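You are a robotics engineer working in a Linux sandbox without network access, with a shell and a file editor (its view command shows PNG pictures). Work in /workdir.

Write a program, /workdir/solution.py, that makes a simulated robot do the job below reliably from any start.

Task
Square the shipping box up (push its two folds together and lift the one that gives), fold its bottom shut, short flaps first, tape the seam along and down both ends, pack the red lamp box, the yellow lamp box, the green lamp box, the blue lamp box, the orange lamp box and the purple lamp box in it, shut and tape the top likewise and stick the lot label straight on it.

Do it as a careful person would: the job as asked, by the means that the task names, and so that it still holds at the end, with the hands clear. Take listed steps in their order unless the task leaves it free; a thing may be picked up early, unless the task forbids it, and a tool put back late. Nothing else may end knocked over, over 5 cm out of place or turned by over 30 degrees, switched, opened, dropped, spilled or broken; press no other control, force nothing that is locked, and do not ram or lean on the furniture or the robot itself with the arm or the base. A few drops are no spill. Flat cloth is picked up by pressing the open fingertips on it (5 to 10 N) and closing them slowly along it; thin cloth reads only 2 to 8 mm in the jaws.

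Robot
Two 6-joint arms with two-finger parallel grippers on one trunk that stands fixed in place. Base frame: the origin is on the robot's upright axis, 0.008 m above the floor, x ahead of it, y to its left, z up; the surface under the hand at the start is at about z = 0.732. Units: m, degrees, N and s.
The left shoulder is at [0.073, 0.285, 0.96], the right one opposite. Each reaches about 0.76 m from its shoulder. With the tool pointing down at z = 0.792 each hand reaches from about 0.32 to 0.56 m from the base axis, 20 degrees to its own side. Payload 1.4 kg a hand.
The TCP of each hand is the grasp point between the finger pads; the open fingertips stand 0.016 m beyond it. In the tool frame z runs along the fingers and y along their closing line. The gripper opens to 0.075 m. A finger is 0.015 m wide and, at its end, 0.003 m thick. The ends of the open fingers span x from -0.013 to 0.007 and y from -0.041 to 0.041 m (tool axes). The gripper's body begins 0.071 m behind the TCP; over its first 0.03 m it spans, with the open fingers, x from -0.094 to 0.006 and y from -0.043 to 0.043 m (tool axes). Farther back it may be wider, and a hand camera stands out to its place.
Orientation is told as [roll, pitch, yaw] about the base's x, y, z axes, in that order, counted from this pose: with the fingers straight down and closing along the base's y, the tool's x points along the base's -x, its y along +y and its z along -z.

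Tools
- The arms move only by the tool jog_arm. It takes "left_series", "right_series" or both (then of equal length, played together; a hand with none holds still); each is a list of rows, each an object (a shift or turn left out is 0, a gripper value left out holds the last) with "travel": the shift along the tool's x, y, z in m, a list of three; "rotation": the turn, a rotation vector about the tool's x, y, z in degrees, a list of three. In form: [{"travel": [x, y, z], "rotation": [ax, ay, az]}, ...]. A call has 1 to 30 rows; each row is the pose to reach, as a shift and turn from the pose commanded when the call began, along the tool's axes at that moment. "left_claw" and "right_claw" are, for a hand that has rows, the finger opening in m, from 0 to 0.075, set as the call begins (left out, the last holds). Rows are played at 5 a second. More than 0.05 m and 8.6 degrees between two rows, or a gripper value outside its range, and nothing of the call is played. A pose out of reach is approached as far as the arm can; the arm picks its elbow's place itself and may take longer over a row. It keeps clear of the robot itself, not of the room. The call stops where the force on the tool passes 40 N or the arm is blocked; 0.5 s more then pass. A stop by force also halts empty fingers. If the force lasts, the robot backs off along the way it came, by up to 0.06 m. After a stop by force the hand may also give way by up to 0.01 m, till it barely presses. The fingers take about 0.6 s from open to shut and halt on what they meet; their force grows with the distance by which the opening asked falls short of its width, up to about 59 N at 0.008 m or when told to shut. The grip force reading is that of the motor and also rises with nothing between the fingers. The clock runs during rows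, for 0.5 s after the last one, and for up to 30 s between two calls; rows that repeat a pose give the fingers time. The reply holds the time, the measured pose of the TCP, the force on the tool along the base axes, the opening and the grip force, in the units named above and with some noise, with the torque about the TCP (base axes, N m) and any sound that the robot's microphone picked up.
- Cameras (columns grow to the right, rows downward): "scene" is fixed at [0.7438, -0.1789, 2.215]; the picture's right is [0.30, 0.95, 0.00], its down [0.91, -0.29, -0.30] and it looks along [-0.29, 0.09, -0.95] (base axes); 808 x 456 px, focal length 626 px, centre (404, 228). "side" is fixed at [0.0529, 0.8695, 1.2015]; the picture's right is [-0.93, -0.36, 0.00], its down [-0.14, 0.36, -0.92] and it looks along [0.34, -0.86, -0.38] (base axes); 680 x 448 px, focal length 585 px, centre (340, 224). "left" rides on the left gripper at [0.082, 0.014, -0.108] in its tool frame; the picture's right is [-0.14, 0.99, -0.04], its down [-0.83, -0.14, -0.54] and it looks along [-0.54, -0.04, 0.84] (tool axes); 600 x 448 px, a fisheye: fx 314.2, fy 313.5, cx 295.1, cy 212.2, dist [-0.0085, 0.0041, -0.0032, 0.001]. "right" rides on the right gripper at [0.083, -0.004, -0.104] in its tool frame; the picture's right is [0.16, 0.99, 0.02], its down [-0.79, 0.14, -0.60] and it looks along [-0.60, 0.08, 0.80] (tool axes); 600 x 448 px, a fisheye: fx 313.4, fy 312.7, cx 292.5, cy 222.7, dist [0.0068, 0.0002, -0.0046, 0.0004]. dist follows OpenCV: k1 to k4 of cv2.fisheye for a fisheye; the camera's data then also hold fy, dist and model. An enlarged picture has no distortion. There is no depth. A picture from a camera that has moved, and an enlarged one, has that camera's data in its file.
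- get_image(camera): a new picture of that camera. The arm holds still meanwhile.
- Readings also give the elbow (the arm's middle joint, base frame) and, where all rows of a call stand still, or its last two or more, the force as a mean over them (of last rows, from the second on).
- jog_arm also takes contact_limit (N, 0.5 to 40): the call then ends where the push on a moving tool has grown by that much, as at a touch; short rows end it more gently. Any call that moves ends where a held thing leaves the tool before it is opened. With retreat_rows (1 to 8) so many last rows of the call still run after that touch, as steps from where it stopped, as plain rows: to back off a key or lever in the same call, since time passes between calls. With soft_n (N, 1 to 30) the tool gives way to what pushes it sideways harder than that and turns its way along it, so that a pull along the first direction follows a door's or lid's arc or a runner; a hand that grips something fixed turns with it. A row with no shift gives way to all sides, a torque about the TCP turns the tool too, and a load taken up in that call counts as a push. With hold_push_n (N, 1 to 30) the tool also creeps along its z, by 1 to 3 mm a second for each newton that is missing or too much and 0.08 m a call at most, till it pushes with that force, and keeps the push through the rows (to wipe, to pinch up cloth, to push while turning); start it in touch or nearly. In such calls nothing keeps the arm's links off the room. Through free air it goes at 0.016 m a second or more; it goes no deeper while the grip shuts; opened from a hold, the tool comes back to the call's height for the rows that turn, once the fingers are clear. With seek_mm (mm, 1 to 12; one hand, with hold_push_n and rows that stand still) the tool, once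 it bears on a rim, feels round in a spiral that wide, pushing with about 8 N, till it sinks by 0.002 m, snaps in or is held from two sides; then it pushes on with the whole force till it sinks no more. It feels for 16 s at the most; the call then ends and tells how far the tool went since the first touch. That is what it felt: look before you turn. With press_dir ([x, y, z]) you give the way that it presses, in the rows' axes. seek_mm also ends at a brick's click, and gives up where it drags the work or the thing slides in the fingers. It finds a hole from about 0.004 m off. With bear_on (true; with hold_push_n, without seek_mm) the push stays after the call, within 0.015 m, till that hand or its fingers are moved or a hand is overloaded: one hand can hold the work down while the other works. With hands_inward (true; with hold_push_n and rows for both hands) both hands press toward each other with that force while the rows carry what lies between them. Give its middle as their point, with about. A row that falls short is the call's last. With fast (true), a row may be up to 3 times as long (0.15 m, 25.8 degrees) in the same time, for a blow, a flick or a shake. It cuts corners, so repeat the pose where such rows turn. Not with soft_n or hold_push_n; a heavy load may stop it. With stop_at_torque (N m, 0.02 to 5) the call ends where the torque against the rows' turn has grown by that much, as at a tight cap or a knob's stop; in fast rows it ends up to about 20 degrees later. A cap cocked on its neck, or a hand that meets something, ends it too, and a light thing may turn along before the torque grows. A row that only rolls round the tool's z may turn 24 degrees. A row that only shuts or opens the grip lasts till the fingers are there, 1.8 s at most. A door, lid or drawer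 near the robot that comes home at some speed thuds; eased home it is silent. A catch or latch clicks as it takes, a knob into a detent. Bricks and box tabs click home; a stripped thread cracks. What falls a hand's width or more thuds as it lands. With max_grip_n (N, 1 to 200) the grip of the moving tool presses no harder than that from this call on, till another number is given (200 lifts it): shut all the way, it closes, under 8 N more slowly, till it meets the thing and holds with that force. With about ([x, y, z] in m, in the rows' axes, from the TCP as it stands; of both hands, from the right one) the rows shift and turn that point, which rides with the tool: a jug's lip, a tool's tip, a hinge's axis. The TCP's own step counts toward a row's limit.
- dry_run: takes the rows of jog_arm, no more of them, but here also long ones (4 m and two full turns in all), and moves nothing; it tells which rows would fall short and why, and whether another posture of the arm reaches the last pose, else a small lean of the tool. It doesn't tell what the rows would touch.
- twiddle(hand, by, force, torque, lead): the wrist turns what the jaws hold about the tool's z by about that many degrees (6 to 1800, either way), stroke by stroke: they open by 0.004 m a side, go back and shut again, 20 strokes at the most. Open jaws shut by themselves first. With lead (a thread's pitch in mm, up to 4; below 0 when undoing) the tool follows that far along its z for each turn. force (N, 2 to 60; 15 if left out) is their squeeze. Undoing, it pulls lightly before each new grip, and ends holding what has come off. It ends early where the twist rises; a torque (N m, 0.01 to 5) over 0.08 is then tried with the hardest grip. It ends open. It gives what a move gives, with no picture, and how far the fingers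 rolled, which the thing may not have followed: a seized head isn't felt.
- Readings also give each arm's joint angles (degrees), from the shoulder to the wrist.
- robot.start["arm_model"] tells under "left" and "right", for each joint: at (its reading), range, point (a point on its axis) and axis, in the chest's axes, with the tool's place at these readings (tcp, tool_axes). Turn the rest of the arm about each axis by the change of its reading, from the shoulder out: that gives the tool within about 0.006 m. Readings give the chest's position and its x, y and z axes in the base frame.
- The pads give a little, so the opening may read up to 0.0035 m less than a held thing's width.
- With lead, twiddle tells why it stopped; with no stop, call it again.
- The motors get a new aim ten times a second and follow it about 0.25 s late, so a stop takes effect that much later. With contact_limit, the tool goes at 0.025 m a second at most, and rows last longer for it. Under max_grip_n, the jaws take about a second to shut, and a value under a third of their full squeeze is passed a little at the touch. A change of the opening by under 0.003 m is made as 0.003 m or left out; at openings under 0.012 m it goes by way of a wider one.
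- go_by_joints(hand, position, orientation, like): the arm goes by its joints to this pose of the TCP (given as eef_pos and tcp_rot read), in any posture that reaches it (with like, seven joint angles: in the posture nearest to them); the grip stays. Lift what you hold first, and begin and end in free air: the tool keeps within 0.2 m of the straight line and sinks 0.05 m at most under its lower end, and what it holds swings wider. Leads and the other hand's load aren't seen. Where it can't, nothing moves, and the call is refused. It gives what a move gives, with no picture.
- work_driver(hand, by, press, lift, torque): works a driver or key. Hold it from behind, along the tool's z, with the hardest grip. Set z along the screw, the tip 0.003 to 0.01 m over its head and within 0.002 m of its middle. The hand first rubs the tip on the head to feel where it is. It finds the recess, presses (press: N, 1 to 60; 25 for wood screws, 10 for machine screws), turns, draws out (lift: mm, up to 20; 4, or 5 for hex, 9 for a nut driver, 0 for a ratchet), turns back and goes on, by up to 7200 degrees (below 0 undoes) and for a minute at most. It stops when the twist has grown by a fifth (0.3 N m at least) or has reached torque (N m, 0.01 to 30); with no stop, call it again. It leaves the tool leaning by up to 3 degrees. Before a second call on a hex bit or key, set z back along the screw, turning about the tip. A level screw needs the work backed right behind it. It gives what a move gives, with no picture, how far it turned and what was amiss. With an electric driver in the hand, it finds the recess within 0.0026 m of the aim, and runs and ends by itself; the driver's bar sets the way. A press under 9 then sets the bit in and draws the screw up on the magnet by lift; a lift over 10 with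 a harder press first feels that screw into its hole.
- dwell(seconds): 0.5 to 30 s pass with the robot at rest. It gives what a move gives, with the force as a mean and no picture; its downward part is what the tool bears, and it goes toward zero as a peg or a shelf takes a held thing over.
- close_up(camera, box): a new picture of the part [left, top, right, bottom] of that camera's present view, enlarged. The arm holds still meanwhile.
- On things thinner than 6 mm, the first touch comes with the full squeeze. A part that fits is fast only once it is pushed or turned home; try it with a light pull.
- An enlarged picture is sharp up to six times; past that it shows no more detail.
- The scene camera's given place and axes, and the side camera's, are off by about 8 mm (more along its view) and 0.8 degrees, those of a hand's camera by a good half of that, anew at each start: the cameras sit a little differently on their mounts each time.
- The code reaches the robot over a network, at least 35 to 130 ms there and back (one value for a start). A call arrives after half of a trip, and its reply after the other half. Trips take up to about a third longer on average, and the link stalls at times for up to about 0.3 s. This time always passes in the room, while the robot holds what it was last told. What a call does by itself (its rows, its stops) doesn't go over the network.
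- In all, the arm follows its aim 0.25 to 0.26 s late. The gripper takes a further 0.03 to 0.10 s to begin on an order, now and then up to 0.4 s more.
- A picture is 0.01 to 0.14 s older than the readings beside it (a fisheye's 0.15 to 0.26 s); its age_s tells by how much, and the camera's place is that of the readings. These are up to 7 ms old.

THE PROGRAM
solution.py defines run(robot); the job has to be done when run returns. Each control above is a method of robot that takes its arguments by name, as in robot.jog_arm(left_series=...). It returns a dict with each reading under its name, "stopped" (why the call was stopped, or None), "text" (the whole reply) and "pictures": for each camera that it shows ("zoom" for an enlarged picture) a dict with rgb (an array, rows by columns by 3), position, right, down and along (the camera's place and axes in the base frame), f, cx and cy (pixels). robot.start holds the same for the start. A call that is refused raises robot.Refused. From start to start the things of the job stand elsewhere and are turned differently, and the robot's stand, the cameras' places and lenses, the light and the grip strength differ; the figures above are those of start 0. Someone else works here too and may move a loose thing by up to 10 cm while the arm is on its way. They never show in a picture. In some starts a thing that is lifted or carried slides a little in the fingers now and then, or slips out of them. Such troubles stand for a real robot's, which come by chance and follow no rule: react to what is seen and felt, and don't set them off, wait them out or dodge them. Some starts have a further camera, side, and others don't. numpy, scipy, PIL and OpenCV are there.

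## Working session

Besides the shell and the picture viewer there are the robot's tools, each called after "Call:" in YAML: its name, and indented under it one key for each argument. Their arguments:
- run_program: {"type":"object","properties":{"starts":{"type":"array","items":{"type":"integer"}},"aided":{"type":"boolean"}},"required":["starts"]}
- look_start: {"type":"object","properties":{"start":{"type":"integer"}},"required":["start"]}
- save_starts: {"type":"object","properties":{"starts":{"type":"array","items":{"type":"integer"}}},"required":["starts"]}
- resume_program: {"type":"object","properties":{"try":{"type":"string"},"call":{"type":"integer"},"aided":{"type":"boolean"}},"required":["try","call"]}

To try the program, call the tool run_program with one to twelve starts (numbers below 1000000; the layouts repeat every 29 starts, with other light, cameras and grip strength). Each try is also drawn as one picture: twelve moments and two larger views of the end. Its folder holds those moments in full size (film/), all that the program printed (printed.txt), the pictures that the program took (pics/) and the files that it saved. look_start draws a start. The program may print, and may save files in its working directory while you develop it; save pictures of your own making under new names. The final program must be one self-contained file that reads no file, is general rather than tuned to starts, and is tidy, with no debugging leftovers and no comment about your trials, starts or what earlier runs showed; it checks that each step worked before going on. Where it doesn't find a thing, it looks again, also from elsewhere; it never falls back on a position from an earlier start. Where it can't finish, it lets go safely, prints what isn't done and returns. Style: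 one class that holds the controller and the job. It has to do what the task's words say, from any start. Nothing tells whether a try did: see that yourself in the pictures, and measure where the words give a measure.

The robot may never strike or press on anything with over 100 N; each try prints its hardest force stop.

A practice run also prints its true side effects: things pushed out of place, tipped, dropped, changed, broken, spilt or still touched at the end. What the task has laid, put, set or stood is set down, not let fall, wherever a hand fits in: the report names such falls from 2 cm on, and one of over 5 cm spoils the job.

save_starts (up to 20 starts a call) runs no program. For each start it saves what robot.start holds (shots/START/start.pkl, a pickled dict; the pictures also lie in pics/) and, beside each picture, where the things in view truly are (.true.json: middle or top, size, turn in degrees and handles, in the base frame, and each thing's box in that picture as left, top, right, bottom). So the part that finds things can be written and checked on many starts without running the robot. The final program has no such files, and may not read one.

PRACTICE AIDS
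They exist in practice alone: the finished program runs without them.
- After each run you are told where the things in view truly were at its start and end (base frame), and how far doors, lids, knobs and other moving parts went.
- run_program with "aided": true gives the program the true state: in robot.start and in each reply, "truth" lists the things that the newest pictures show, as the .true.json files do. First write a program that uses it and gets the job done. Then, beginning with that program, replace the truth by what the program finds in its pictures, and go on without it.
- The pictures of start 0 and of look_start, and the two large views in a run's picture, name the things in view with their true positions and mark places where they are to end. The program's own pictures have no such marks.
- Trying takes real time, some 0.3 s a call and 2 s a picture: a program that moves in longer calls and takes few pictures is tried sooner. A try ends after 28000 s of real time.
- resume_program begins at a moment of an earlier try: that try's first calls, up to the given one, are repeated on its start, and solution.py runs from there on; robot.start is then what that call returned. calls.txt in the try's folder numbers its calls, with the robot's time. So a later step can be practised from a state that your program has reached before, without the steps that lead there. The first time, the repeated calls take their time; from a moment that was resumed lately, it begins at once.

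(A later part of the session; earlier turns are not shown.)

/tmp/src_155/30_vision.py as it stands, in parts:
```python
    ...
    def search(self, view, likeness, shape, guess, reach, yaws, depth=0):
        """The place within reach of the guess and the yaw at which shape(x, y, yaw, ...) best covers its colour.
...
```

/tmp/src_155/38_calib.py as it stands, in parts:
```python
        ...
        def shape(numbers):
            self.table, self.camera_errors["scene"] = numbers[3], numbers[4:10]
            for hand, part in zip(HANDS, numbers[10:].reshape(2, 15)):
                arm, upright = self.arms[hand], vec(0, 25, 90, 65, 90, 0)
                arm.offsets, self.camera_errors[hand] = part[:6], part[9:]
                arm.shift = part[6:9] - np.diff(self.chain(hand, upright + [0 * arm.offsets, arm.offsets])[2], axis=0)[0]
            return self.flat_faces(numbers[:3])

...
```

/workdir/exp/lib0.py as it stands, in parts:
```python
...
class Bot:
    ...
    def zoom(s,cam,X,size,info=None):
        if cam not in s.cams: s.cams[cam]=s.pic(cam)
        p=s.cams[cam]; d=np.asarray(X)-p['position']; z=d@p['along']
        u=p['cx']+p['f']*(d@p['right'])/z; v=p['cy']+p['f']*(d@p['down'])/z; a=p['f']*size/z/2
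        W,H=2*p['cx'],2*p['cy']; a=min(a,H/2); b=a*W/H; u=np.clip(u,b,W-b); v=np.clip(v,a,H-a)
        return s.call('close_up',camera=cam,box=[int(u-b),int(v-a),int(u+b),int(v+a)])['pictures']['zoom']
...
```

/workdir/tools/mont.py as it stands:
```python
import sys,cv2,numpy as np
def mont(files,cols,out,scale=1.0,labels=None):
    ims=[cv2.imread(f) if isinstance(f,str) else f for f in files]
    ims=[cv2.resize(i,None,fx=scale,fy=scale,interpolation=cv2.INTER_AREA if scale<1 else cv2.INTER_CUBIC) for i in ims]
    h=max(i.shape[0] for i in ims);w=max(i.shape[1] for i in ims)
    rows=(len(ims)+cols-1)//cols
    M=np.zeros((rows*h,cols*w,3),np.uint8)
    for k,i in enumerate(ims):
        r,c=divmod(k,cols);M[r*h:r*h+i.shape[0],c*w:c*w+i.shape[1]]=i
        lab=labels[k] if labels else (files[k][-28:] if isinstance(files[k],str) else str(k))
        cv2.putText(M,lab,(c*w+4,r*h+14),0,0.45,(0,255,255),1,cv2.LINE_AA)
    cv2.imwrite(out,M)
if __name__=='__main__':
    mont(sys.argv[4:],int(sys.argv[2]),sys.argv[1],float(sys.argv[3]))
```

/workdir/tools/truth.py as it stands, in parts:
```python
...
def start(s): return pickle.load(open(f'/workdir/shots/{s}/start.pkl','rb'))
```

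```bash
cd /workdir; sed -n 1521,1581p solution.py; sed -n 1846,1942p solution.py; sed -n 2018,2271p solution.py
```

```text
    def square_up(self):
        """Opens the carton so far past square that it springs back to square. It tells whether it did."""
        best = self.squaring_place()
        if self.gape() < 30 and self.squaring_ease(best) > self.squaring_ease(self.places["carton"][:3]) + 0.06:
            self.slide_carton(best)
        if self.reach_folds(dict) is None or self.squaring_ease(self.places["carton"][:3]) < 1:
            return False
        place, gape = self.places["carton"][:3], self.gape()
        gave = self.crack_open(place, gape)
        if gave:
            self.move_both([self.opening_aims(place, max(rise, gape), tip)
                            for rise, tip in ((30, 0), (32, 15), (42, 27), (56, 34), (75, 40), (90, 45), (90, 53))])
            self.call("dwell", seconds=8)
            self.move_both([self.opening_aims(place, 90, tip) for tip in (45, 30, 20, 10, 0)])
            self.note("carton", vec(*place, 90))
        u = mix(place[2], X, Y)
        self.move_both([{hand: shifted(self.arms[hand].goal, by)
                         for hand, by in zip(HANDS, (0.03 * Z - 0.025 * u, 0.02 * Z + 0.04 * gave * u))}])
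        for hand in HANDS:
            self.stand_back(hand)
        opened = self.locate("carton", "left", vec(*place, 90), 0.16)
        self.note("carton", opened[:3] if opened[3] < 9 else opened)
        return opened[3] > 82

    def pinch_flap(self):
        """Shuts the left fingers on the lying carton's upper flap. If they feel its board, this tells their skew on it."""
        def pinch(place, back=0):
            return shifted(self.lift_aim(self.upper_crease(place), place[2], pitch, skew), back * mix(place[2], -Y, X))

        pitch, skew = self.choose(lambda angles: self.lift_ease(self.places["carton"], *angles), [(5, 25), (12, 22)])
        place = self.approach("carton", lambda place: {"left": pinch(place, 0.075)}, 0.05)
        self.move({"left": [pinch(place)]})
        self.grip("left", 0)
        if self.opening("left") > BOARD / 5:
            return skew
        self.grip("left", 0.05)
        self.move({"left": [pinch(place, 0.075)]})
        return None

    def stand_up(self):
        """Takes the lying carton by a bottom flap and stands it on its top flaps, well clear of the table's edge."""
        target = self.work_place()
        skew = self.insist(self.pinch_flap, "the left hand gets no hold of the carton")
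        crease, yaw, a = self.upper_crease(self.places["carton"]), self.places["carton"][2], mix(target[2], Y, -X)
        footing = min(self.on_map(self.inland, self.on_box(aim(vec(along, -0.06, 0), DOWN), target).p) for along in (-0.114, 0.114))
        landing = target + 0.035 * (footing < 0.012) * vec(*a, 0)
        edge = vec(*landing[:2], self.table + 0.009) - 0.06 * a
        arc = [self.lift_aim(edge + 0.241 * mix(angle + 39.5, -a, Z), target[2], 66, skew) for angle in (63, 72, 82, 92)]
        self.move({"left": [self.lift_aim(crease + 0.11 * Z, yaw, 50, skew), shifted(arc[0], 0.022 * Z)]}, 0.012)
        self.move({"left": arc[:1]}, 0.004)
        self.grip("left", 0.035)
        self.move({"left": arc[1:]}, 0.008)
        self.move({"left": [shifted(arc[-1], 0.072 * Z - 0.01 * a)]})
        del self.obstacles["carton"]
        self.note("box", landing)
        self.stand_back("left")
        self.locate("box", "left")
        self.keep_box_at(target, 0.018)

    # ------------------------------------------------------------------ shutting the flaps

    def bring_gun(self, hold):
        """Brings the gun across the box. If it has slid in the fingers, it is laid down again, and this tells False."""
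        if not self.arms["left"].load:
            self.lay_gun_ready(hold)
            if not self.take_gun(hold):
                return False
            across = self.tape_strokes(self.arms["left"].load.hold).across
            self.travel("left", self.on_box(across[0]))
            self.work({"left": across}, 0.03)
        seated = alike(self.present_hold(), self.arms["left"].load.first_hold, 0.004, 4)
        if not seated:
            self.take_gun_back()
        return seated

    def take_gun_back(self):
        self.work({"left": self.tape_strokes(self.arms["left"].load.hold).across[1::-1]}, 0.03)
        self.set_down("left", self.places["gun"], 0.05)

    def tape_right_end(self, hold):
        """Starts the tape on the right wall and rolls it over the edge. It tells whether the tape stuck all the way."""
        self.insist(partial(self.bring_gun, hold), "the tape gun doesn't stay seated in the fingers", 5)
        strokes, aside = self.aligned_strokes(), 0
        self.work({"left": strokes.start})
        if self.roll_on_wall(strokes.up, strokes.hold[-1]):
            cuts = self.heard.count("snap")
            self.work({"left": strokes.onto}, 0.006)
            for across in (0, 0.004, -0.004):
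                stuck = any(self.unroll({"left": [goal._replace(p=goal.p + (across - aside) * Y) for goal in way]})
                            for way in (strokes.press, strokes.onward[:1], strokes.onward[1:]))
                _, aside, above = self.roller_miss()
                if stuck and above > -0.012 and self.heard.count("snap") == cuts:
                    return strokes
            self.work({"left": strokes.press[1::-1]})
        self.work({"left": [shifted(strokes.across[1], 0.04 * Z), strokes.across[2]]}, 0.015)
        self.follow_box()
        self.firmness = min(1.4, self.firmness + 0.2)
        return None

    def hold_right_end(self, strokes):
        """Sets the right fingers astride the box's right edge. It tells whether they rest on it."""
        self.follow_box()
        self.travel("right", self.on_box(strokes.hold_end[0]), 0.032)
        self.work({"right": strokes.hold_end})
        return self.above_aim("right") > -0.03

    def tape_left_end(self):
        """Rolls the tape from the seam's end down the left wall. It tells whether the tape stuck."""
        for spare in (2, 1, 0):
            self.present_hold()
            strokes = self.aligned_strokes(np.clip(1.3 * (self.roller_height() - 0.0065), -0.005, 0.008))
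            self.work({"left": strokes.over})
            stuck = self.roll_on_wall(strokes.down, strokes.hold_end[-1])
            if stuck or not spare:
                return stuck
            self.firmness = min(1.4, self.firmness + 0.2)
            self.work({"left": [strokes.off[1], *strokes.over[:0:-1], shifted(strokes.along[-1], 0.01 * (X + Z)), strokes.along[-1]]})

    def cut_tape(self, strokes):
        """Draws the gun off the left wall till its blade is heard to part the tape."""
        cuts = self.heard.count("snap")
        self.work({"left": strokes.off})
        for goal in strokes.cut:
            if self.heard.count("snap") == cuts:
                self.work({"left": [goal]})
        return self.heard.count("snap") > cuts

    def lay_strip(self):
        """Tapes the seam and both ends while the right hand holds the box. It tells whether the strip went on in one piece."""
        def ease(hold):
            return 3 * self.taping_ease(self.places["box"], hold) + max(0, self.gun_ease(self.places["gun"], hold))

        self.stand_back("left")
        self.follow_box()
        hold = max(self.gun_holds(True), key=ease)
        strokes = self.tape_strokes(hold)
        if np.linalg.norm(self.pose("right").p - self.on_box(strokes.hold[0]).p) > 0.06:
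            self.travel("right", self.on_box(strokes.give_way[1]), 0.02)
        self.work({"right": strokes.hold})
        self.follow_box()
        strokes = self.tape_right_end(hold) or self.tape_right_end(hold)
        if not strokes:
            self.take_gun_back()
            return False
        cuts = self.heard.count("snap")
        self.work({"right": strokes.give_way}, 0.015)
        stuck = self.unroll({"left": strokes.along}) > 3
        self.insist(partial(self.hold_right_end, strokes), "the right hand gets no hold of the box")
        stuck &= self.tape_left_end()
        whole = self.heard[:-2].count("snap") == cuts
        cut = self.cut_tape(strokes)
        self.work({"right": strokes.hold_end[::-1]}, claws={"right": 0.045})
        self.stand_back("right")
        self.set_down("left", self.places["gun"], 0.05)
        return stuck and whole and cut

    # ------------------------------------------------------------------ turning the box over and sliding it

    def take_lamp(self, name):
        side = self.places[name][3]
        return self.insist(partial(self.take, name, "right", partial(self.best_lamp_hold, name), side, 0.016, 12),
                           f"the hand gets no hold of the {title(name)}")

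    def set_lamp_down(self, name, hold, rightward=0):
        """Stands the held lamp box where it can be taken upright: near its last place, or so far to the right of that."""
        def place_of(numbers):
            return vec(*numbers, *last[3:5], 0)

        def score(numbers):
            place = place_of(numbers)
            free = min(1, self.on_map(self.inland, place) / 0.02 - 2.5, self.gap(wire([self.lamp_block(place)]), ["table"]) / 0.03)
            if free < 0.5:
                return free - 9
            upright = max(self.lamp_ease(name, place, other) for other in self.lamp_holds(place[4], [0]))
            return free + min(upright, self.lamp_ease(name, place, hold)) - np.linalg.norm((place - last)[:2] + (0, rightward))

        last = self.places[name]
        bounds = [(0.3, 0.56), (-0.55, -0.1 - rightward), (-180, 180)]
        self.set_down("right", place_of(self.choose(score, bounds, 7, 16)), last[3] + 0.016)

    def set_aside(self, name):
        self.set_lamp_down(name, self.take_lamp(name), 0.15)
        self.stand_back("right")

    def clear_way_to(self, name):
        """Sets aside the lamp boxes that keep the hand from this one."""
        place = self.locate(name, "right")
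        if self.lamp_ease(name, place, self.best_lamp_hold(name)) < 0.4:
            goal = self.grasp(name, place, self.best_lamp_hold(name, HUES))
            hand = self.balls("right", self.posture("right", goal)[0], place[3] + 0.016)
            for other in sorted(HUES.keys() & self.obstacles.keys() - {name}, key=lambda other: self.places[other][0]):
                if block_gap(hand, self.obstacles[other][0]) < 0.012:
                    self.set_aside(other)

    @staticmethod
    def way_in(slot, hold, height):
        """Aims that lower a lamp box into its slot. In the far row it leans, which leaves the fingers room."""
        along, across = slot
        far, camera = across > 0, 180 * (along < 0)
        steps = [(0.035, 0.21, 20), (0.03, 0.15, 13), (0.025, 0.1, 8), (0.035, 0.03, 8), (across, 0.004, 8)] if far else \
                [(across + 0.01, 0.21, 20), (across + 0.005, 0.15, 13), (across, 0.1, 4), (across, 0.03, 0), (across, 0.001, 0)]
        turn, floor = spin(90 * round((camera - heading(hold.R[:, 0])) / 90) * Z), BOARD * (1 + bool(along)) - ON_BOTTOM
        return [aim(vec(along, a, floor + up) + spin(lean * X) @ turn @ (hold.p + height / 2 * Z), spin(lean * X) @ turn @ hold.R)
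                for a, up, lean in steps]

    def packing_place(self):
        """Where the right hand reaches all the slots, with room round the lamp boxes."""
        def score(numbers):
            place = vec(*numbers, 90)
            way = [np.c_[walls[:, :3] @ spin(yaw * Z).T + (x, y, 0), walls[:, 3]]
                   for x, y, yaw, _ in np.linspace(self.places["box"], place, 7)[1:]]
            free = min(1, self.gap(way[-1], ("box", "table")) / 0.07, self.on_map(self.inland, place) / 0.02 - 4.5,
                       self.gap(np.vstack(way), ("box", "table", "spot")) / 0.003 - 4)
            room = min(self.room("right", self.on_box(goal, place)) for goal in aims)
            sliding = self.ease_of_both([self.end_aims(place, 0.015, 0.09, out=out) for out in (0, 0.035)], ["box"])
            return 2 * free + min(1, room / 8) + sliding - np.abs(place - self.places["box"]) @ (1, 1, 0.002, 0)

        hold, walls = self.lamp_holds(LAMP_HEIGHT, [0])[0], wire(self.standing_box(vec(0, 0, 0, 90))[::3])
        aims = [goal for slot in SLOTS for goal in self.way_in(slot, hold, LAMP_HEIGHT)[:3]]
        return vec(*self.choose(score, [(0.37, 0.5), (-0.14, 0.08), (-75, -42)], 10, 8), 90)

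    def bring_box_to_lamps(self):
        """Slides the box to where it can be packed. Lamp boxes that it would crowd or cut off there are first set aside."""
        def free(name):
            walls, goal = self.standing_box(place), self.grasp(name, self.places[name], self.best_lamp_hold(name, (*HUES, "box")))
            arm = self.balls("right", self.posture("right", goal)[0], 0.06)
            way = min(block_gap(arm, wall) for wall in walls) if goal.R[2, 2] > -0.8 else 1
            return min(way + 0.01, block_gap(wire(walls), self.obstacles[name][0]))

        for spare in (3, 2, 1, 0):
            self.things_moved()
            place = self.packing_place()
            name = min(HUES, key=free)
            if free(name) > 0.03 or not spare:
                break
            self.set_aside(name)
        self.slide_box(place)

    def lower_into_box(self, way):
        """Lowers the held lamp box along its way in. It tells whether it got past its neighbours."""
        self.follow_box()
        self.work({"right": way[:3]}, 0.02)
        self.work({"right": way[3:4]}, 0.012)
        free = self.above_aim("right") < 0.014
        self.work({"right": way[4:] if free else way[2::-1]}, 0.012)
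        return free

    def pack(self, name, slot):
        """Stands a lamp box in its slot. One that can't be taken upright is first brought to where it can."""
        self.clear_way_to(name)
        for _ in range(3):
            hold = self.take_lamp(name)
            if hold.R[2, 2] < -0.99:
                break
            self.set_lamp_down(name, hold)
        self.expect(self.arms["right"].load, f"the right hand gets no upright hold of the {title(name)}")
        side, height = self.places[name][3:5]
        way = self.way_in(slot, hold, height)
        self.travel("right", self.on_box(way[0]))
        self.insist(partial(self.lower_into_box, way), f"the {title(name)} doesn't go in")
        self.release("right", side + 0.01)
        self.work({"right": [shifted(way[-1], 0.03 * Z), way[2], shifted(way[1], 0.02 * Z)]}, 0.02)

    # ------------------------------------------------------------------ labelling

    @staticmethod
    def label_holds():
        """Pinches on the end of the label that juts from the feeder, in its frame."""
        return [aim(-0.032 * Y, frame(mix(skew, mix(pitch, Y, -Z), -X), side * mix(pitch, Z, Y)))
                for pitch in (24, 30, 36) for skew in (0, 10, -10, 20, 30, 45) for side in (1, -1)]

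    @staticmethod
    def held_label(pose, hold):
        """The label as it sticks out of the fingers and droops."""
        R = pose.R @ hold.R.T @ spin((-7 - np.degrees(np.arcsin(abs(hold.R[1, 1])))) * X)
        return Block(pose.p - R @ hold.p, R, LABEL / 2)

    def label_way(self, place, hold, steps):
        """Aims of the pinch that lie back and up from where it holds the label at a place."""
        return [shifted(self.grasp("label", place, hold, up), back * mix(place[2], -Y, X)) for back, up in steps]

    def label_place(self):
        """Where the label belongs: on the middle of a long flap, along the seam."""
        return vec(*self.on_box(aim(FLAP / 2 * Y, DOWN)).p[:2], self.places["box"][2] - 90, self.rim + 0.002)

    def seen_label_hold(self, hold):
        """The hold on the label as the scene camera shows it, if it does."""
        def slid(slide):
            return aim(hold.p + (*slide[:2], 0), spin(slide[2] * hold.R[:, 1]) @ hold.R)

        pose = self.pose("left")
        view = self.look("scene", self.patch(self.held_label(pose, hold).centre, 0.08, 0.08, 0.08).reshape(-1, 3))
        slide, met = self.fit([view], [self.paper(view, pose.p)], lambda slide: [corners(self.held_label(pose, slid(slide)))],
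                              ZERO, (0.005, 0.003, 6), (32, 16, 8, 4))
        return slid(slide) if met > 0.45 else None

    def take_label(self):
        """Peels the label off its feeder, and tells the hold on it."""
        def ease(hold):
            taking = self.ease("left", self.label_way(self.places["label"], hold, way_in + way_out), ["label"], 0.025, ("table", "feeder"))
            return min(taking, self.ease("left", self.label_way(self.label_place(), hold, [(0, 0.01), (0.05, 0.04)]), (), 0.012, ["box"]))

        way_in, way_out = [(0.035, 0.008), (0, -0.002)], [(-0.002, 0.015), (-0.008, 0.04), (0, 0.06), (0.02, 0.11)]
        for _ in range(3):
            self.locate("label", "left")
            hold = max(self.label_holds(), key=ease)
            place = self.approach("label", lambda place: {"left": self.label_way(place, hold, way_in)[0]}, 0.025)
            self.move({"left": self.label_way(place, hold, way_in)}, 0.008)
            self.grip("left", 0)
            self.move({"left": self.label_way(place, hold, way_out)}, 0.007)
            hold = self.seen_label_hold(hold)
            if hold:
                return hold
            self.grip("left", 0.025)
        raise RuntimeError("the left hand gets no hold of the label")

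    def dab(self, along, across):
        """The way of the right fingertips down onto a spot of the label."""
        point = self.on_box(aim(vec(along, FLAP / 2 + across, 0.002), DOWN)).p
        R = spin(heading(point - self.arms["right"].base) * Z) @ DOWN
        press = self.leaned("right", aim(point, R, -8 * Z), -R[:, 1], range(20, 55, 5))
        return [shifted(press, 0.015 * Z), shifted(press, ZERO), press]

    def stick_label(self):
        """Lays the label's free end on the box, holds that down while the pinch draws out, and presses it on all over."""
        self.locate("box", "right")
        hold = self.take_label()
        balls = wire([self.held_label(aim(ZERO, np.eye(3)), hold)])
        self.arms["left"].load = SimpleNamespace(name="label", weight=0, centre=ZERO, point=ZERO, balls=balls, hold=hold)
        self.approach("box", lambda _: {"left": self.label_way(self.label_place(), hold, [(-0.011, 0.07)])[0]})
        hold, place = self.seen_label_hold(hold) or hold, self.label_place()
        self.move({"left": self.label_way(place, hold, ((-0.011, 0.06), (-0.011, 0.04), (-0.004, 0.022), (0, 0.008)))}, 0.005)
        self.arms["left"].load = None
        dabs = [self.dab(along, across) for along in np.linspace(0.035, -0.038, 6) for across in (-0.014, 0.014)]
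        self.travel("right", shifted(dabs[0][0], 0.02 * Z), 0)
        self.move({"right": self.dab(0.028, 0)})
        self.grip("left", 0.012)
        self.move({"left": self.label_way(place, hold, ((0.02, 0.008), (0.06, 0.03)))}, 0.005)
        self.stand_back("left")
        self.move({"right": self.dab(0.028, 0)[::-1] + [goal for dab in dabs for goal in dab + dab[::-1]]}, 0.01)
        self.stand_back("right")
        seen = self.locate("label", "right", place, 0.04)
        self.expect(abs(wrap(seen[2] - self.locate("box", "right")[2] - 90, 180)) < 5, "the label doesn't lie straight")

    # ------------------------------------------------------------------ the job

    def steps(self):
        """What is to be done, how, and which hands may let go in order to begin it anew."""
        tape = partial(self.insist, self.lay_strip, "the tape doesn't go on in one piece")
        return [("find the things", self.survey, HANDS),
                ("lay the tape gun ready", lambda: self.shift_gun(self.parking_place()), HANDS),
                ("square the box up", partial(self.insist, self.square_up, "the carton doesn't open"), HANDS),
                ("stand it on its head", self.stand_up, ()),
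                ("fold its bottom shut", self.shut_flaps, ()),
                ("tape its bottom", tape, ["left"]),
                ("turn it over", partial(self.insist, self.turn_over, "the box doesn't swing over"), ()),
                ("bring it to the lamp boxes", self.bring_box_to_lamps, HANDS),
                *((f"pack the {title(name)}", partial(self.pack, name, slot), HANDS) for name, slot in zip(HUES, SLOTS)),
                ("slide the box back", lambda: self.slide_box(self.work_place()), HANDS),
                ("fold its top shut", self.shut_flaps, ()),
                ("tape its top", tape, ["left"]),
                ("put the tape gun back", self.put_gun_back, HANDS),
                ("stick the label on", self.stick_label, ())]

    def find_fallen(self):
        """Finds what has slipped out of a hand."""
        hand, name = self.fallen
        guess = vec(*self.pose(hand).p[:2], *self.places[name][2:])
        self.grip(hand, 0.05)
        self.stand_back(hand)
        self.locate(name, hand, guess, 0.25)

    def see_through(self, step, hands):
        """Does a step. It does it anew if a thing slips out of the fingers, and after other trouble if hands may let go."""
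        for spare in (3, 2, 1, 0):
            try:
                return step()
            except InterruptedError:
                self.find_fallen()
            except (RuntimeError, self.robot.Refused):
                if not (hands and spare):
                    raise
                for hand in hands:
                    self.let_go(hand)
        raise RuntimeError("things keep slipping out of the fingers")

    def let_go(self, hand):
        """Sets down what a hand bears, or draws it off what it touches, and folds the arm away."""
        arm = self.arms[hand]
        if arm.load:
            self.set_down(hand, self.places[arm.load.name], min(OPEN, self.opening(hand) + 0.02))
        else:
            self.move({hand: [self.pose(hand)]})
            self.grip(hand, 0.03)
            self.move({hand: [shifted(arm.goal, 0.05 * Z - 0.03 * arm.goal.R[:, 2])]})
        self.stand_back(hand)

    def run(self):
        steps = self.steps()
        try:
            while steps:
                self.see_through(*steps[0][1:])
                del steps[0]
        except Exception as trouble:
            print(f"Stopped, as {trouble}. Not done: {', '.join(what for what, *_ in steps)}.")
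            for hand in HANDS:
                with suppress(Exception):
                    self.let_go(hand)


def run(robot):
    BoxPacker(robot).run()
```

```bash
cd /workdir; grep -n -B6 -A3 "go_by_joints" runs/155_start1013/calls.txt | sed -n 8,40p; grep -n -B12 -A3 "go_by_joints" runs/155_start1014/calls.txt | sed -n 8,40p
cat > /tmp/packed.py <<'E'
import glob,re,sys,cv2
sys.path.insert(0,'tools')
from mont import mont
fs=[];bs=[];labs=[]
for d in sorted(glob.glob('runs/155*')):
    calls=[l.split()[3] for l in open(d+'/calls.txt') if len(l.split())>3]
    s=''.join({'jog_arm':'j','dwell':'d','close_up':'Z','get_image':'I','go_by_joints':'G'}[c] for c in calls)
    zs=sorted(glob.glob(d+'/pics/*zoom.png'),key=lambda f:int(f.split('/')[-1].split('_')[0]))
    m=list(re.finditer(r'Zj{8}Zj{6}Z',s))[-1]
    fs.append(zs[s[:m.end()].count('Z')-1])
    m=re.search(r'Zj{8}ZIZ',s)
    bs.append(zs[s[:m.start()+1].count('Z')-1]); labs.append(d[-4:])
mont(fs,4,'/tmp/packed155.png',0.55,labs); mont(bs,4,'/tmp/bottom155.png',0.55,labs)
print(cv2.imread('runs/155_start1012/film.png').shape)
E
./py /tmp/packed.py
```

```text
150-150 318.2 s jog_arm
151-151 319.3 s jog_arm
152-152 320.5 s jog_arm
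153-153 322.0 s dwell
154-154 323.2 s jog_arm
155-155 324.7 s jog_arm
156:156 325.6 s go_by_joints
157-157 328.4 s jog_arm
158:158 329.2 s go_by_joints
159-159 331.6 s jog_arm
160-160 331.9 s close_up
161-161 343.9 s jog_arm
542-542 1173.0 s jog_arm
543-543 1173.1 s close_up
544-544 1173.3 s close_up
545-545 1176.8 s jog_arm
546-546 1181.3 s jog_arm
547-547 1182.7 s jog_arm
548-548 1184.1 s jog_arm
549-549 1187.5 s jog_arm
550-550 1190.9 s jog_arm
551-551 1197.5 s jog_arm
552-552 1200.2 s jog_arm
553-553 1201.5 s dwell
554:554 1202.3 s go_by_joints
555-555 1208.9 s jog_arm
556-556 1215.5 s jog_arm
557-557 1221.7 s jog_arm
558:558 1222.5 s go_by_joints
559-559 1227.6 s jog_arm
560-560 1227.6 s close_up
561-561 1227.8 s close_up
(1000, 1280, 3)
```

View /tmp/packed155.png

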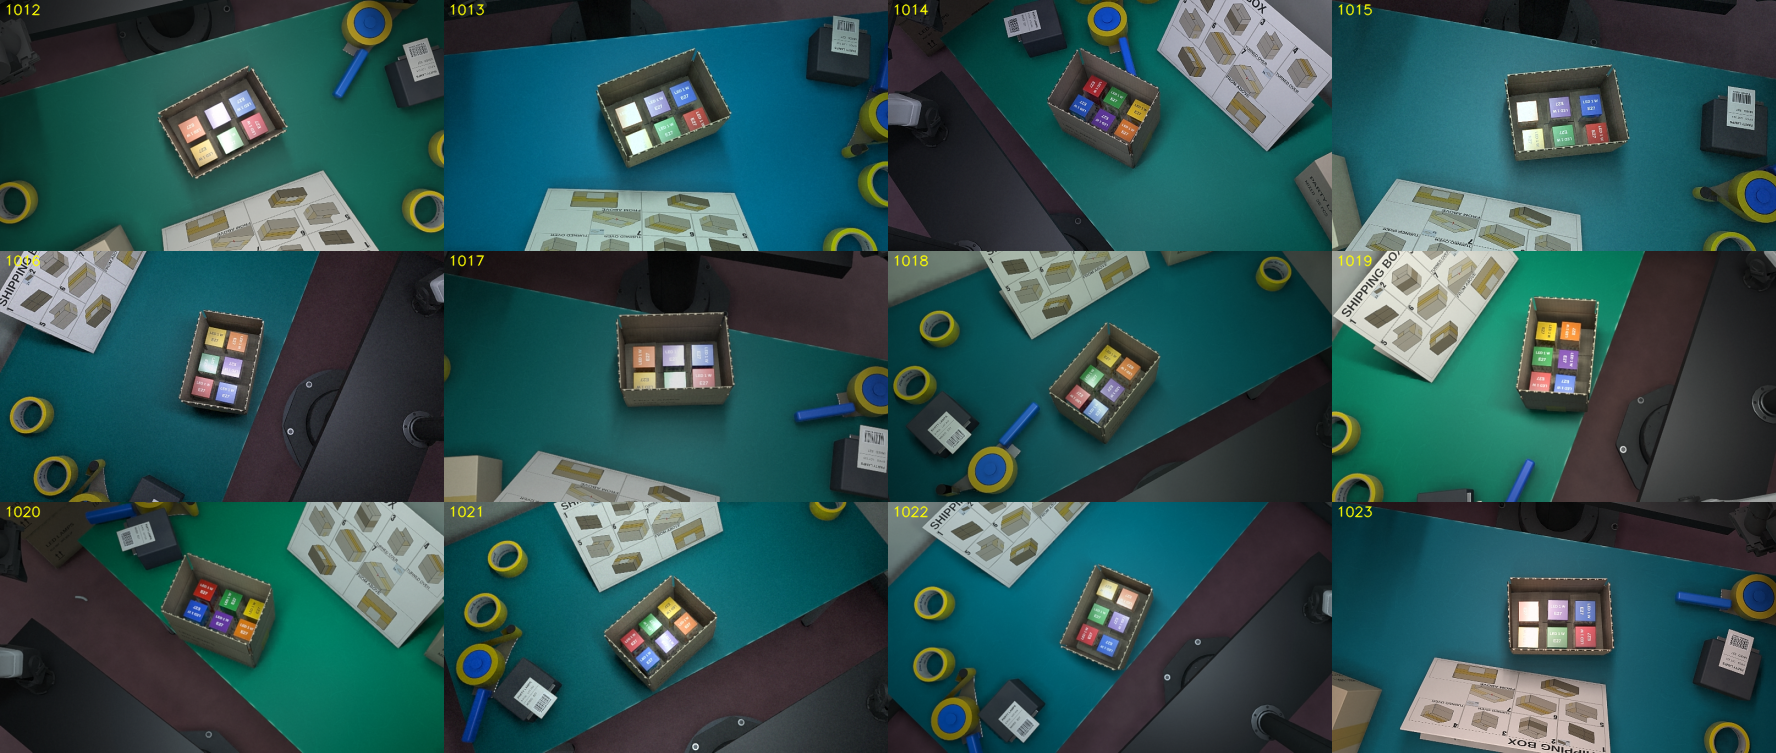

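View /tmp/bottom155.png

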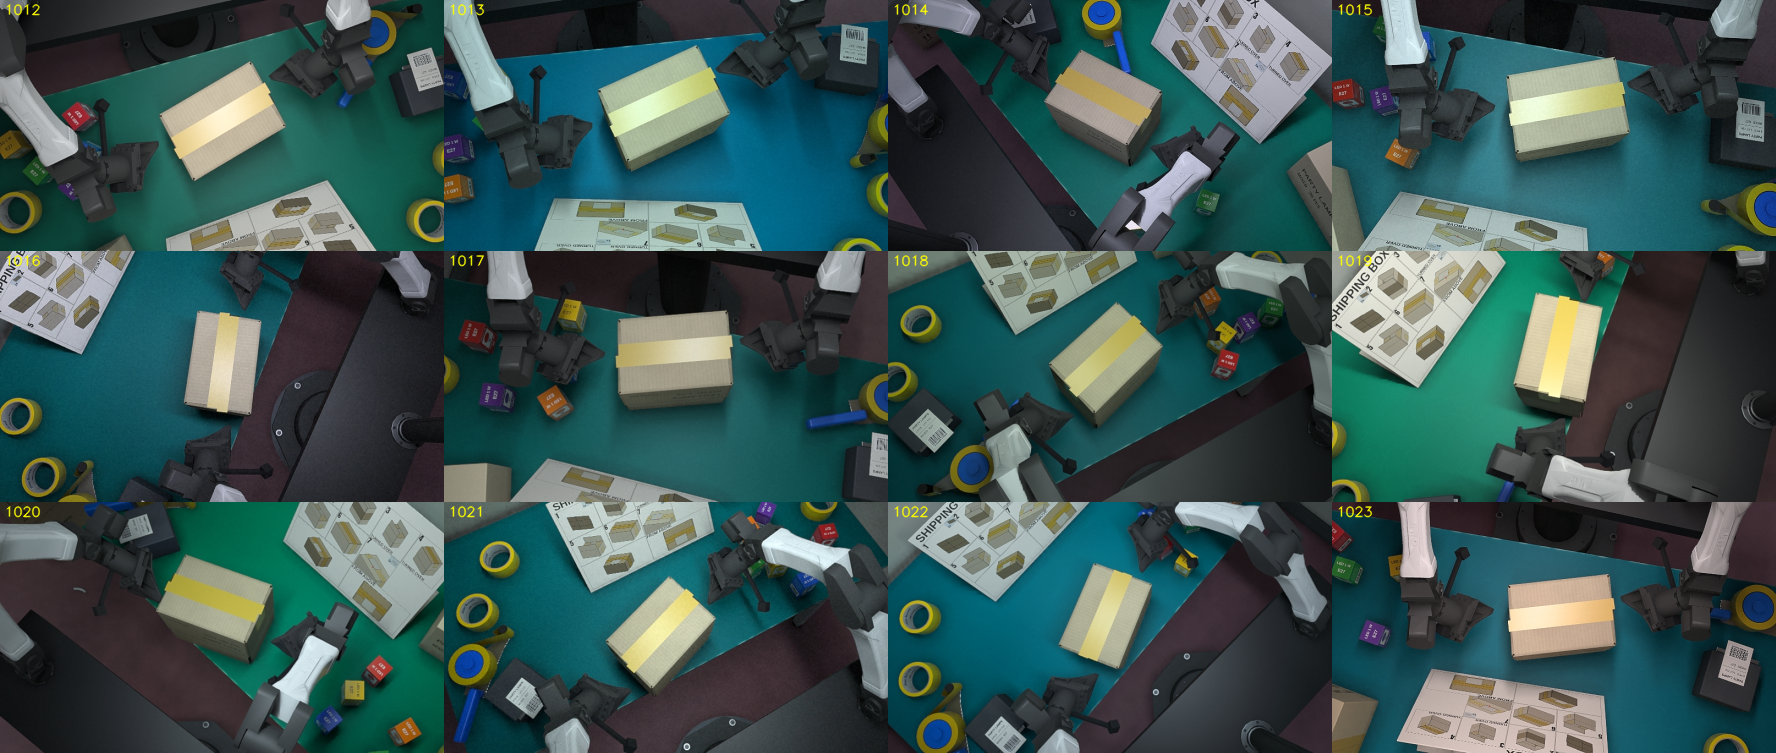

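View /workdir/runs/155_start1014/film.png

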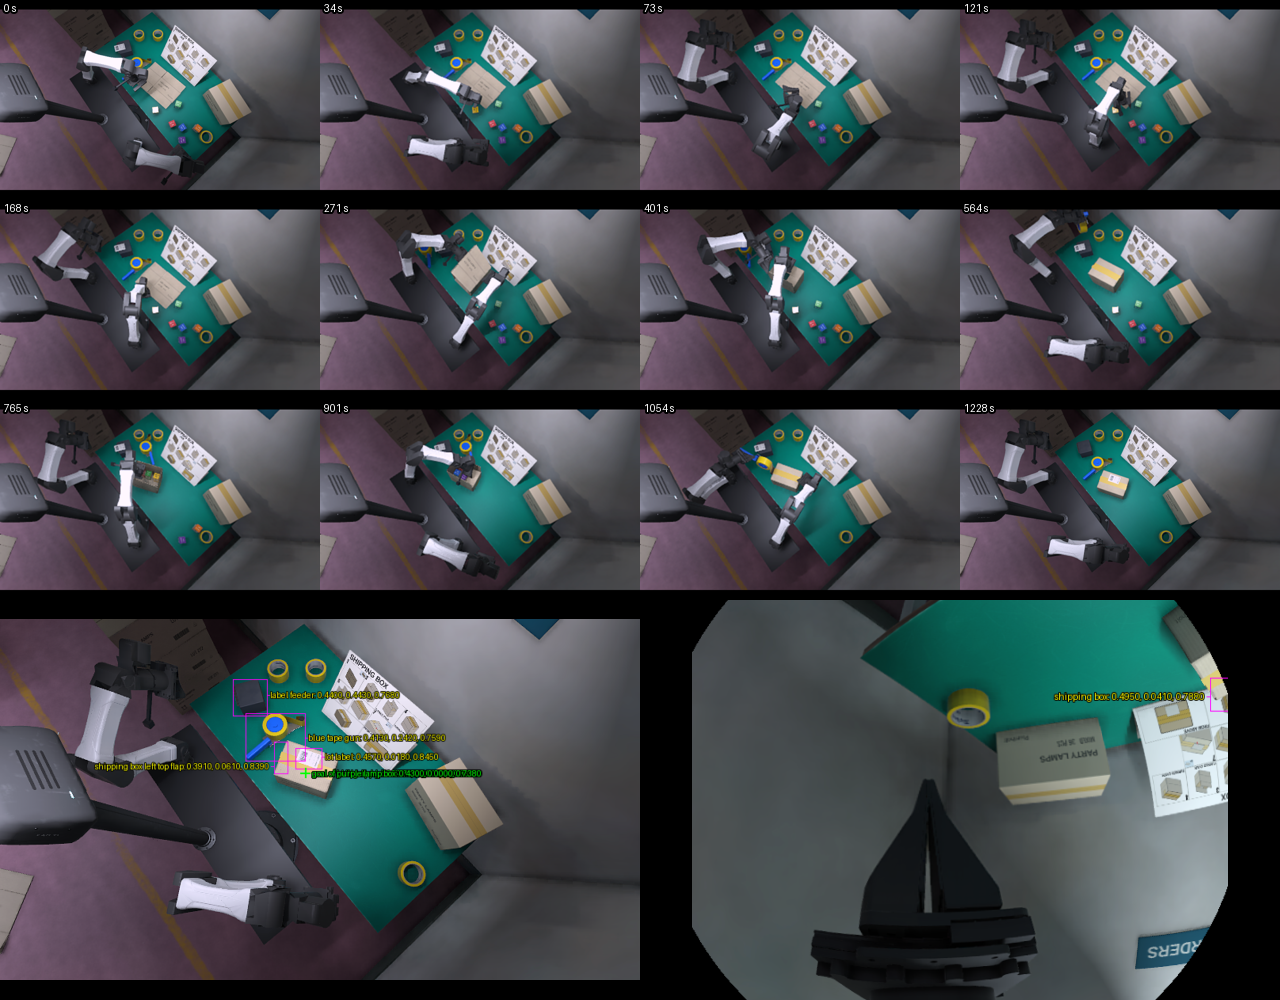

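```bash
cd /workdir; cat > /tmp/ends.py <<'E'
import glob,re,sys,cv2,numpy as np
sys.path.insert(0,'tools')
from mont import mont
ims=[];labs=[];hs=[];hl=[]
def g(im,gam=0.5): return (255*(im/255.)**gam).astype(np.uint8)
for d in sorted(glob.glob('runs/155*')):
    calls=[l.split()[3] for l in open(d+'/calls.txt') if len(l.split())>3]
    s=''.join({'jog_arm':'j','dwell':'d','close_up':'Z','get_image':'I','go_by_joints':'G'}[c] for c in calls)
    key=lambda f:int(f.split('/')[-1].split('_')[0])
    zs=sorted(glob.glob(d+'/pics/*zoom.png'),key=key)
    m=re.search(r'Zj{8}ZIZ',s)
    b=zs[s[:m.start()+1].count('Z')-1]
    for f,t in ((b,'bottom'),(zs[-1],'top')):
        im=cv2.imread(f);h,w=im.shape[:2]
        ims.append(g(im[h//2-140:h//2+140,w//2-140:w//2+140]));labs.append(d[-4:]+' '+t)
    ls=sorted(glob.glob(d+'/pics/*left.png'),key=key)
    hs.append(g(cv2.imread(ls[-1]),0.6));hl.append(d[-4:])
mont(ims,6,'/tmp/ends155.png',1.0,labs); mont(hs,4,'/tmp/endsL155.png',0.7,hl)
E
./py /tmp/ends.py
```

```text
(no output)
```

View /tmp/ends155.png

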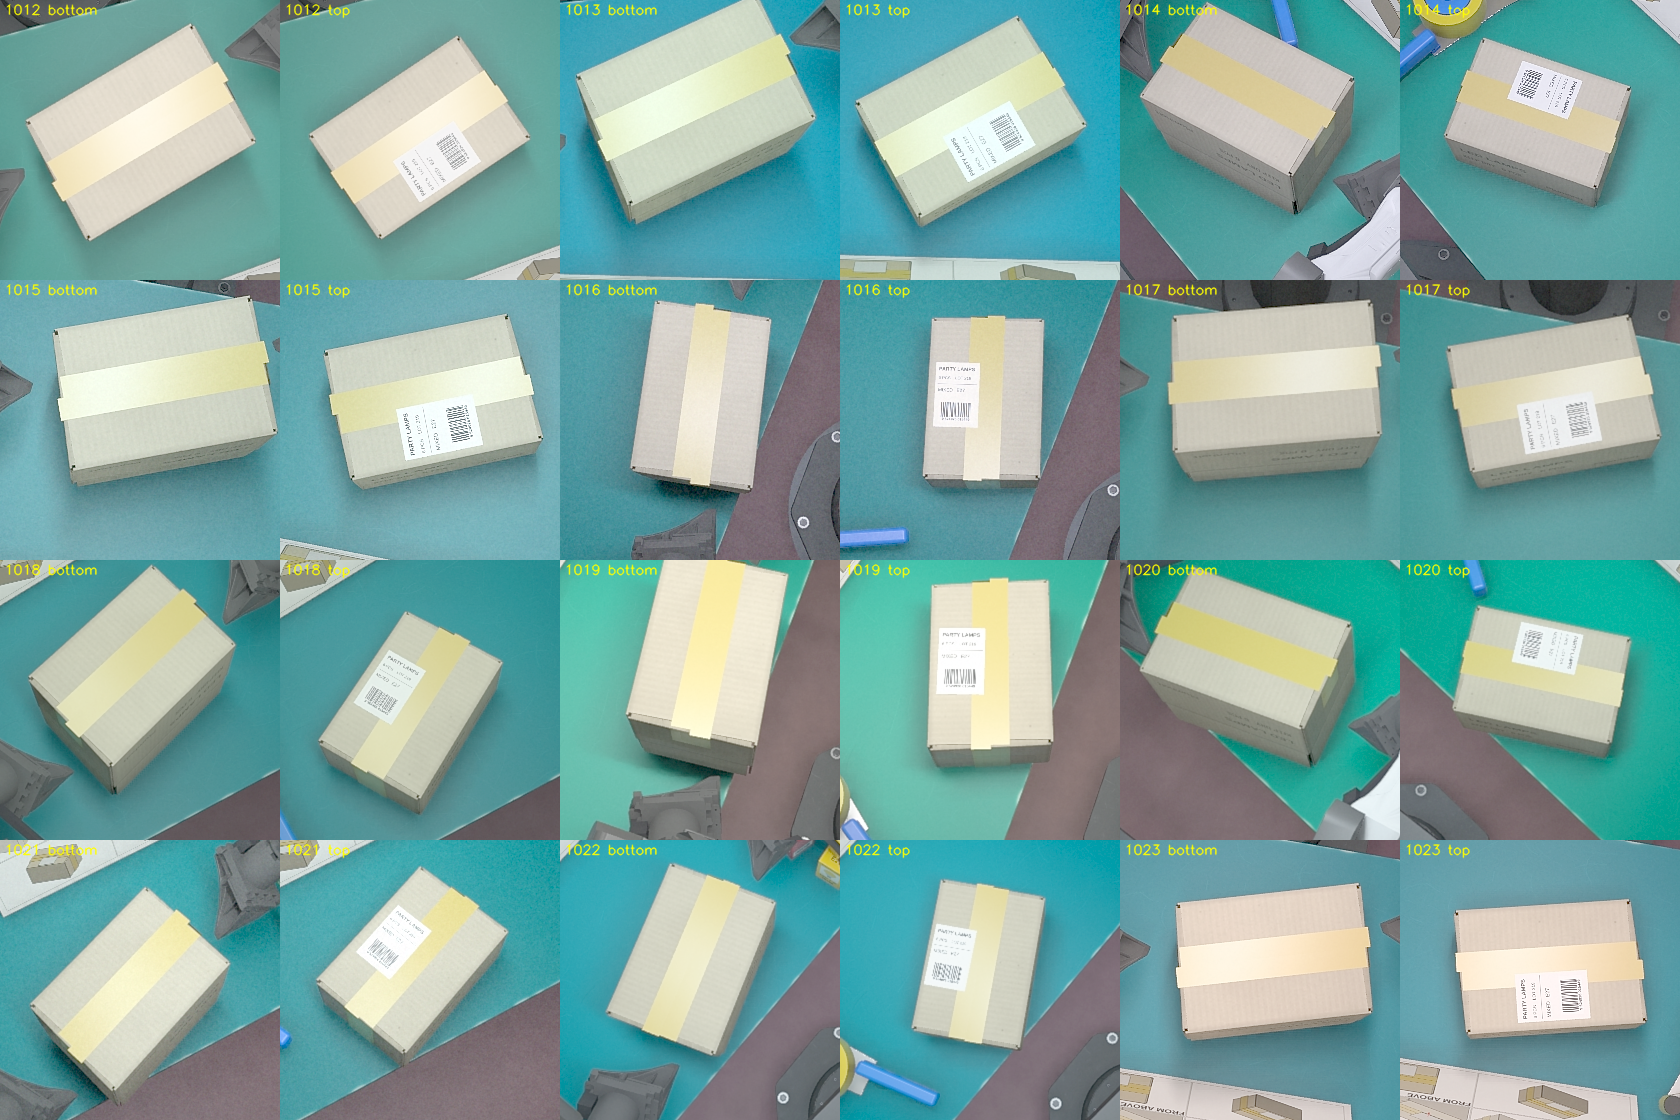

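View /tmp/endsL155.png

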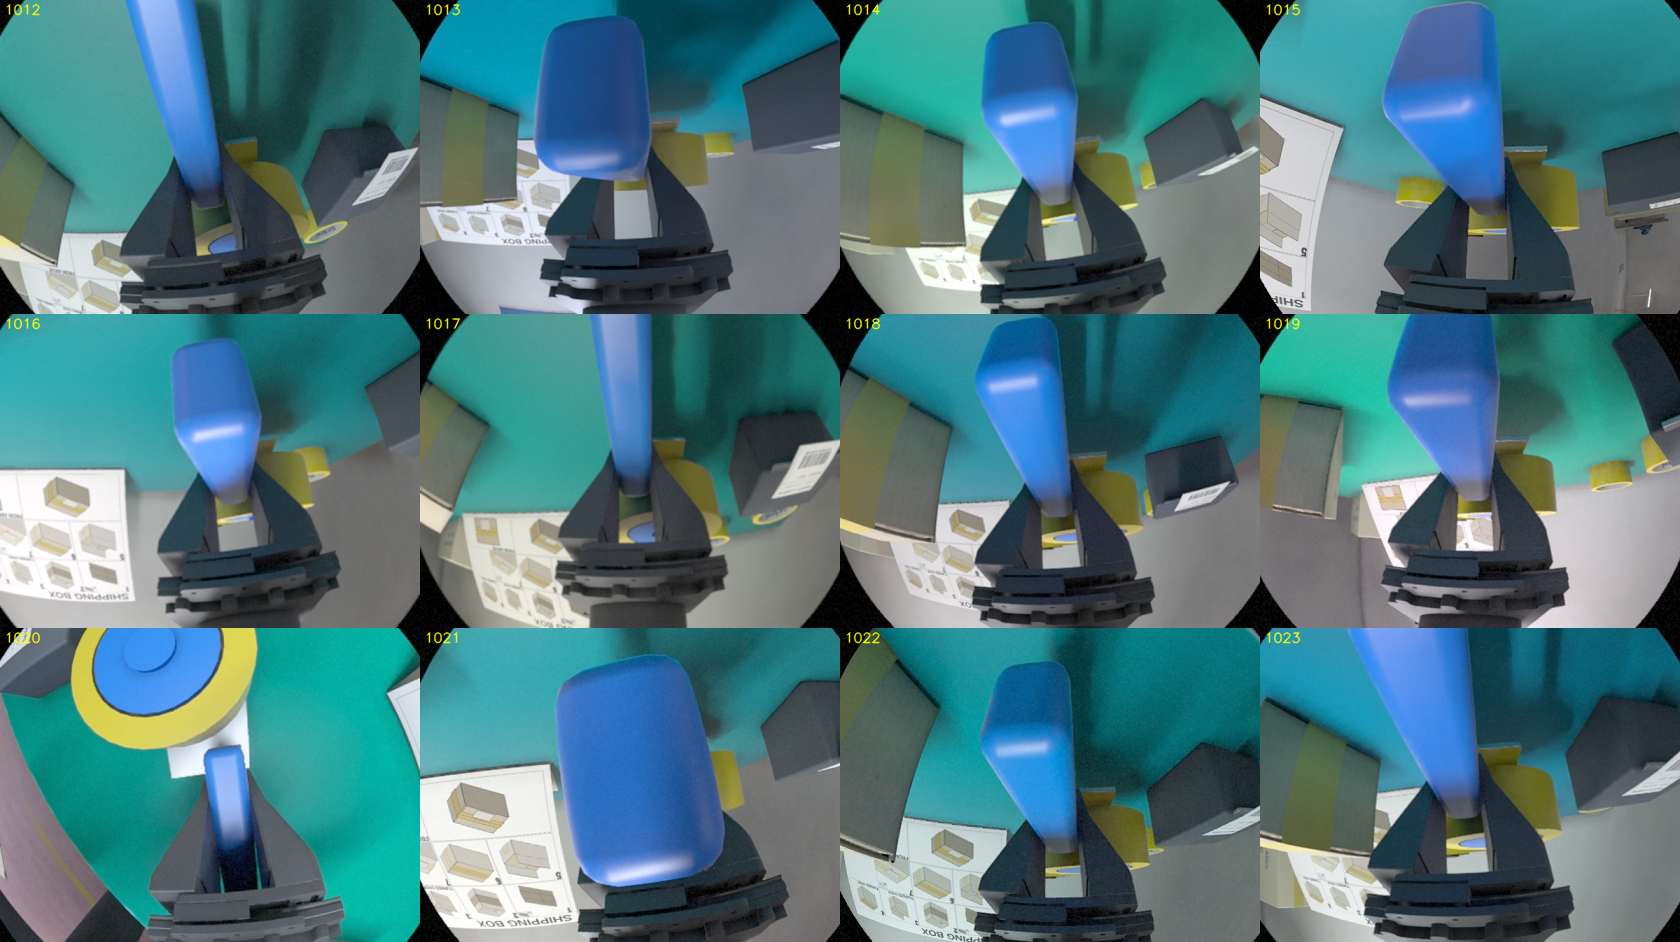

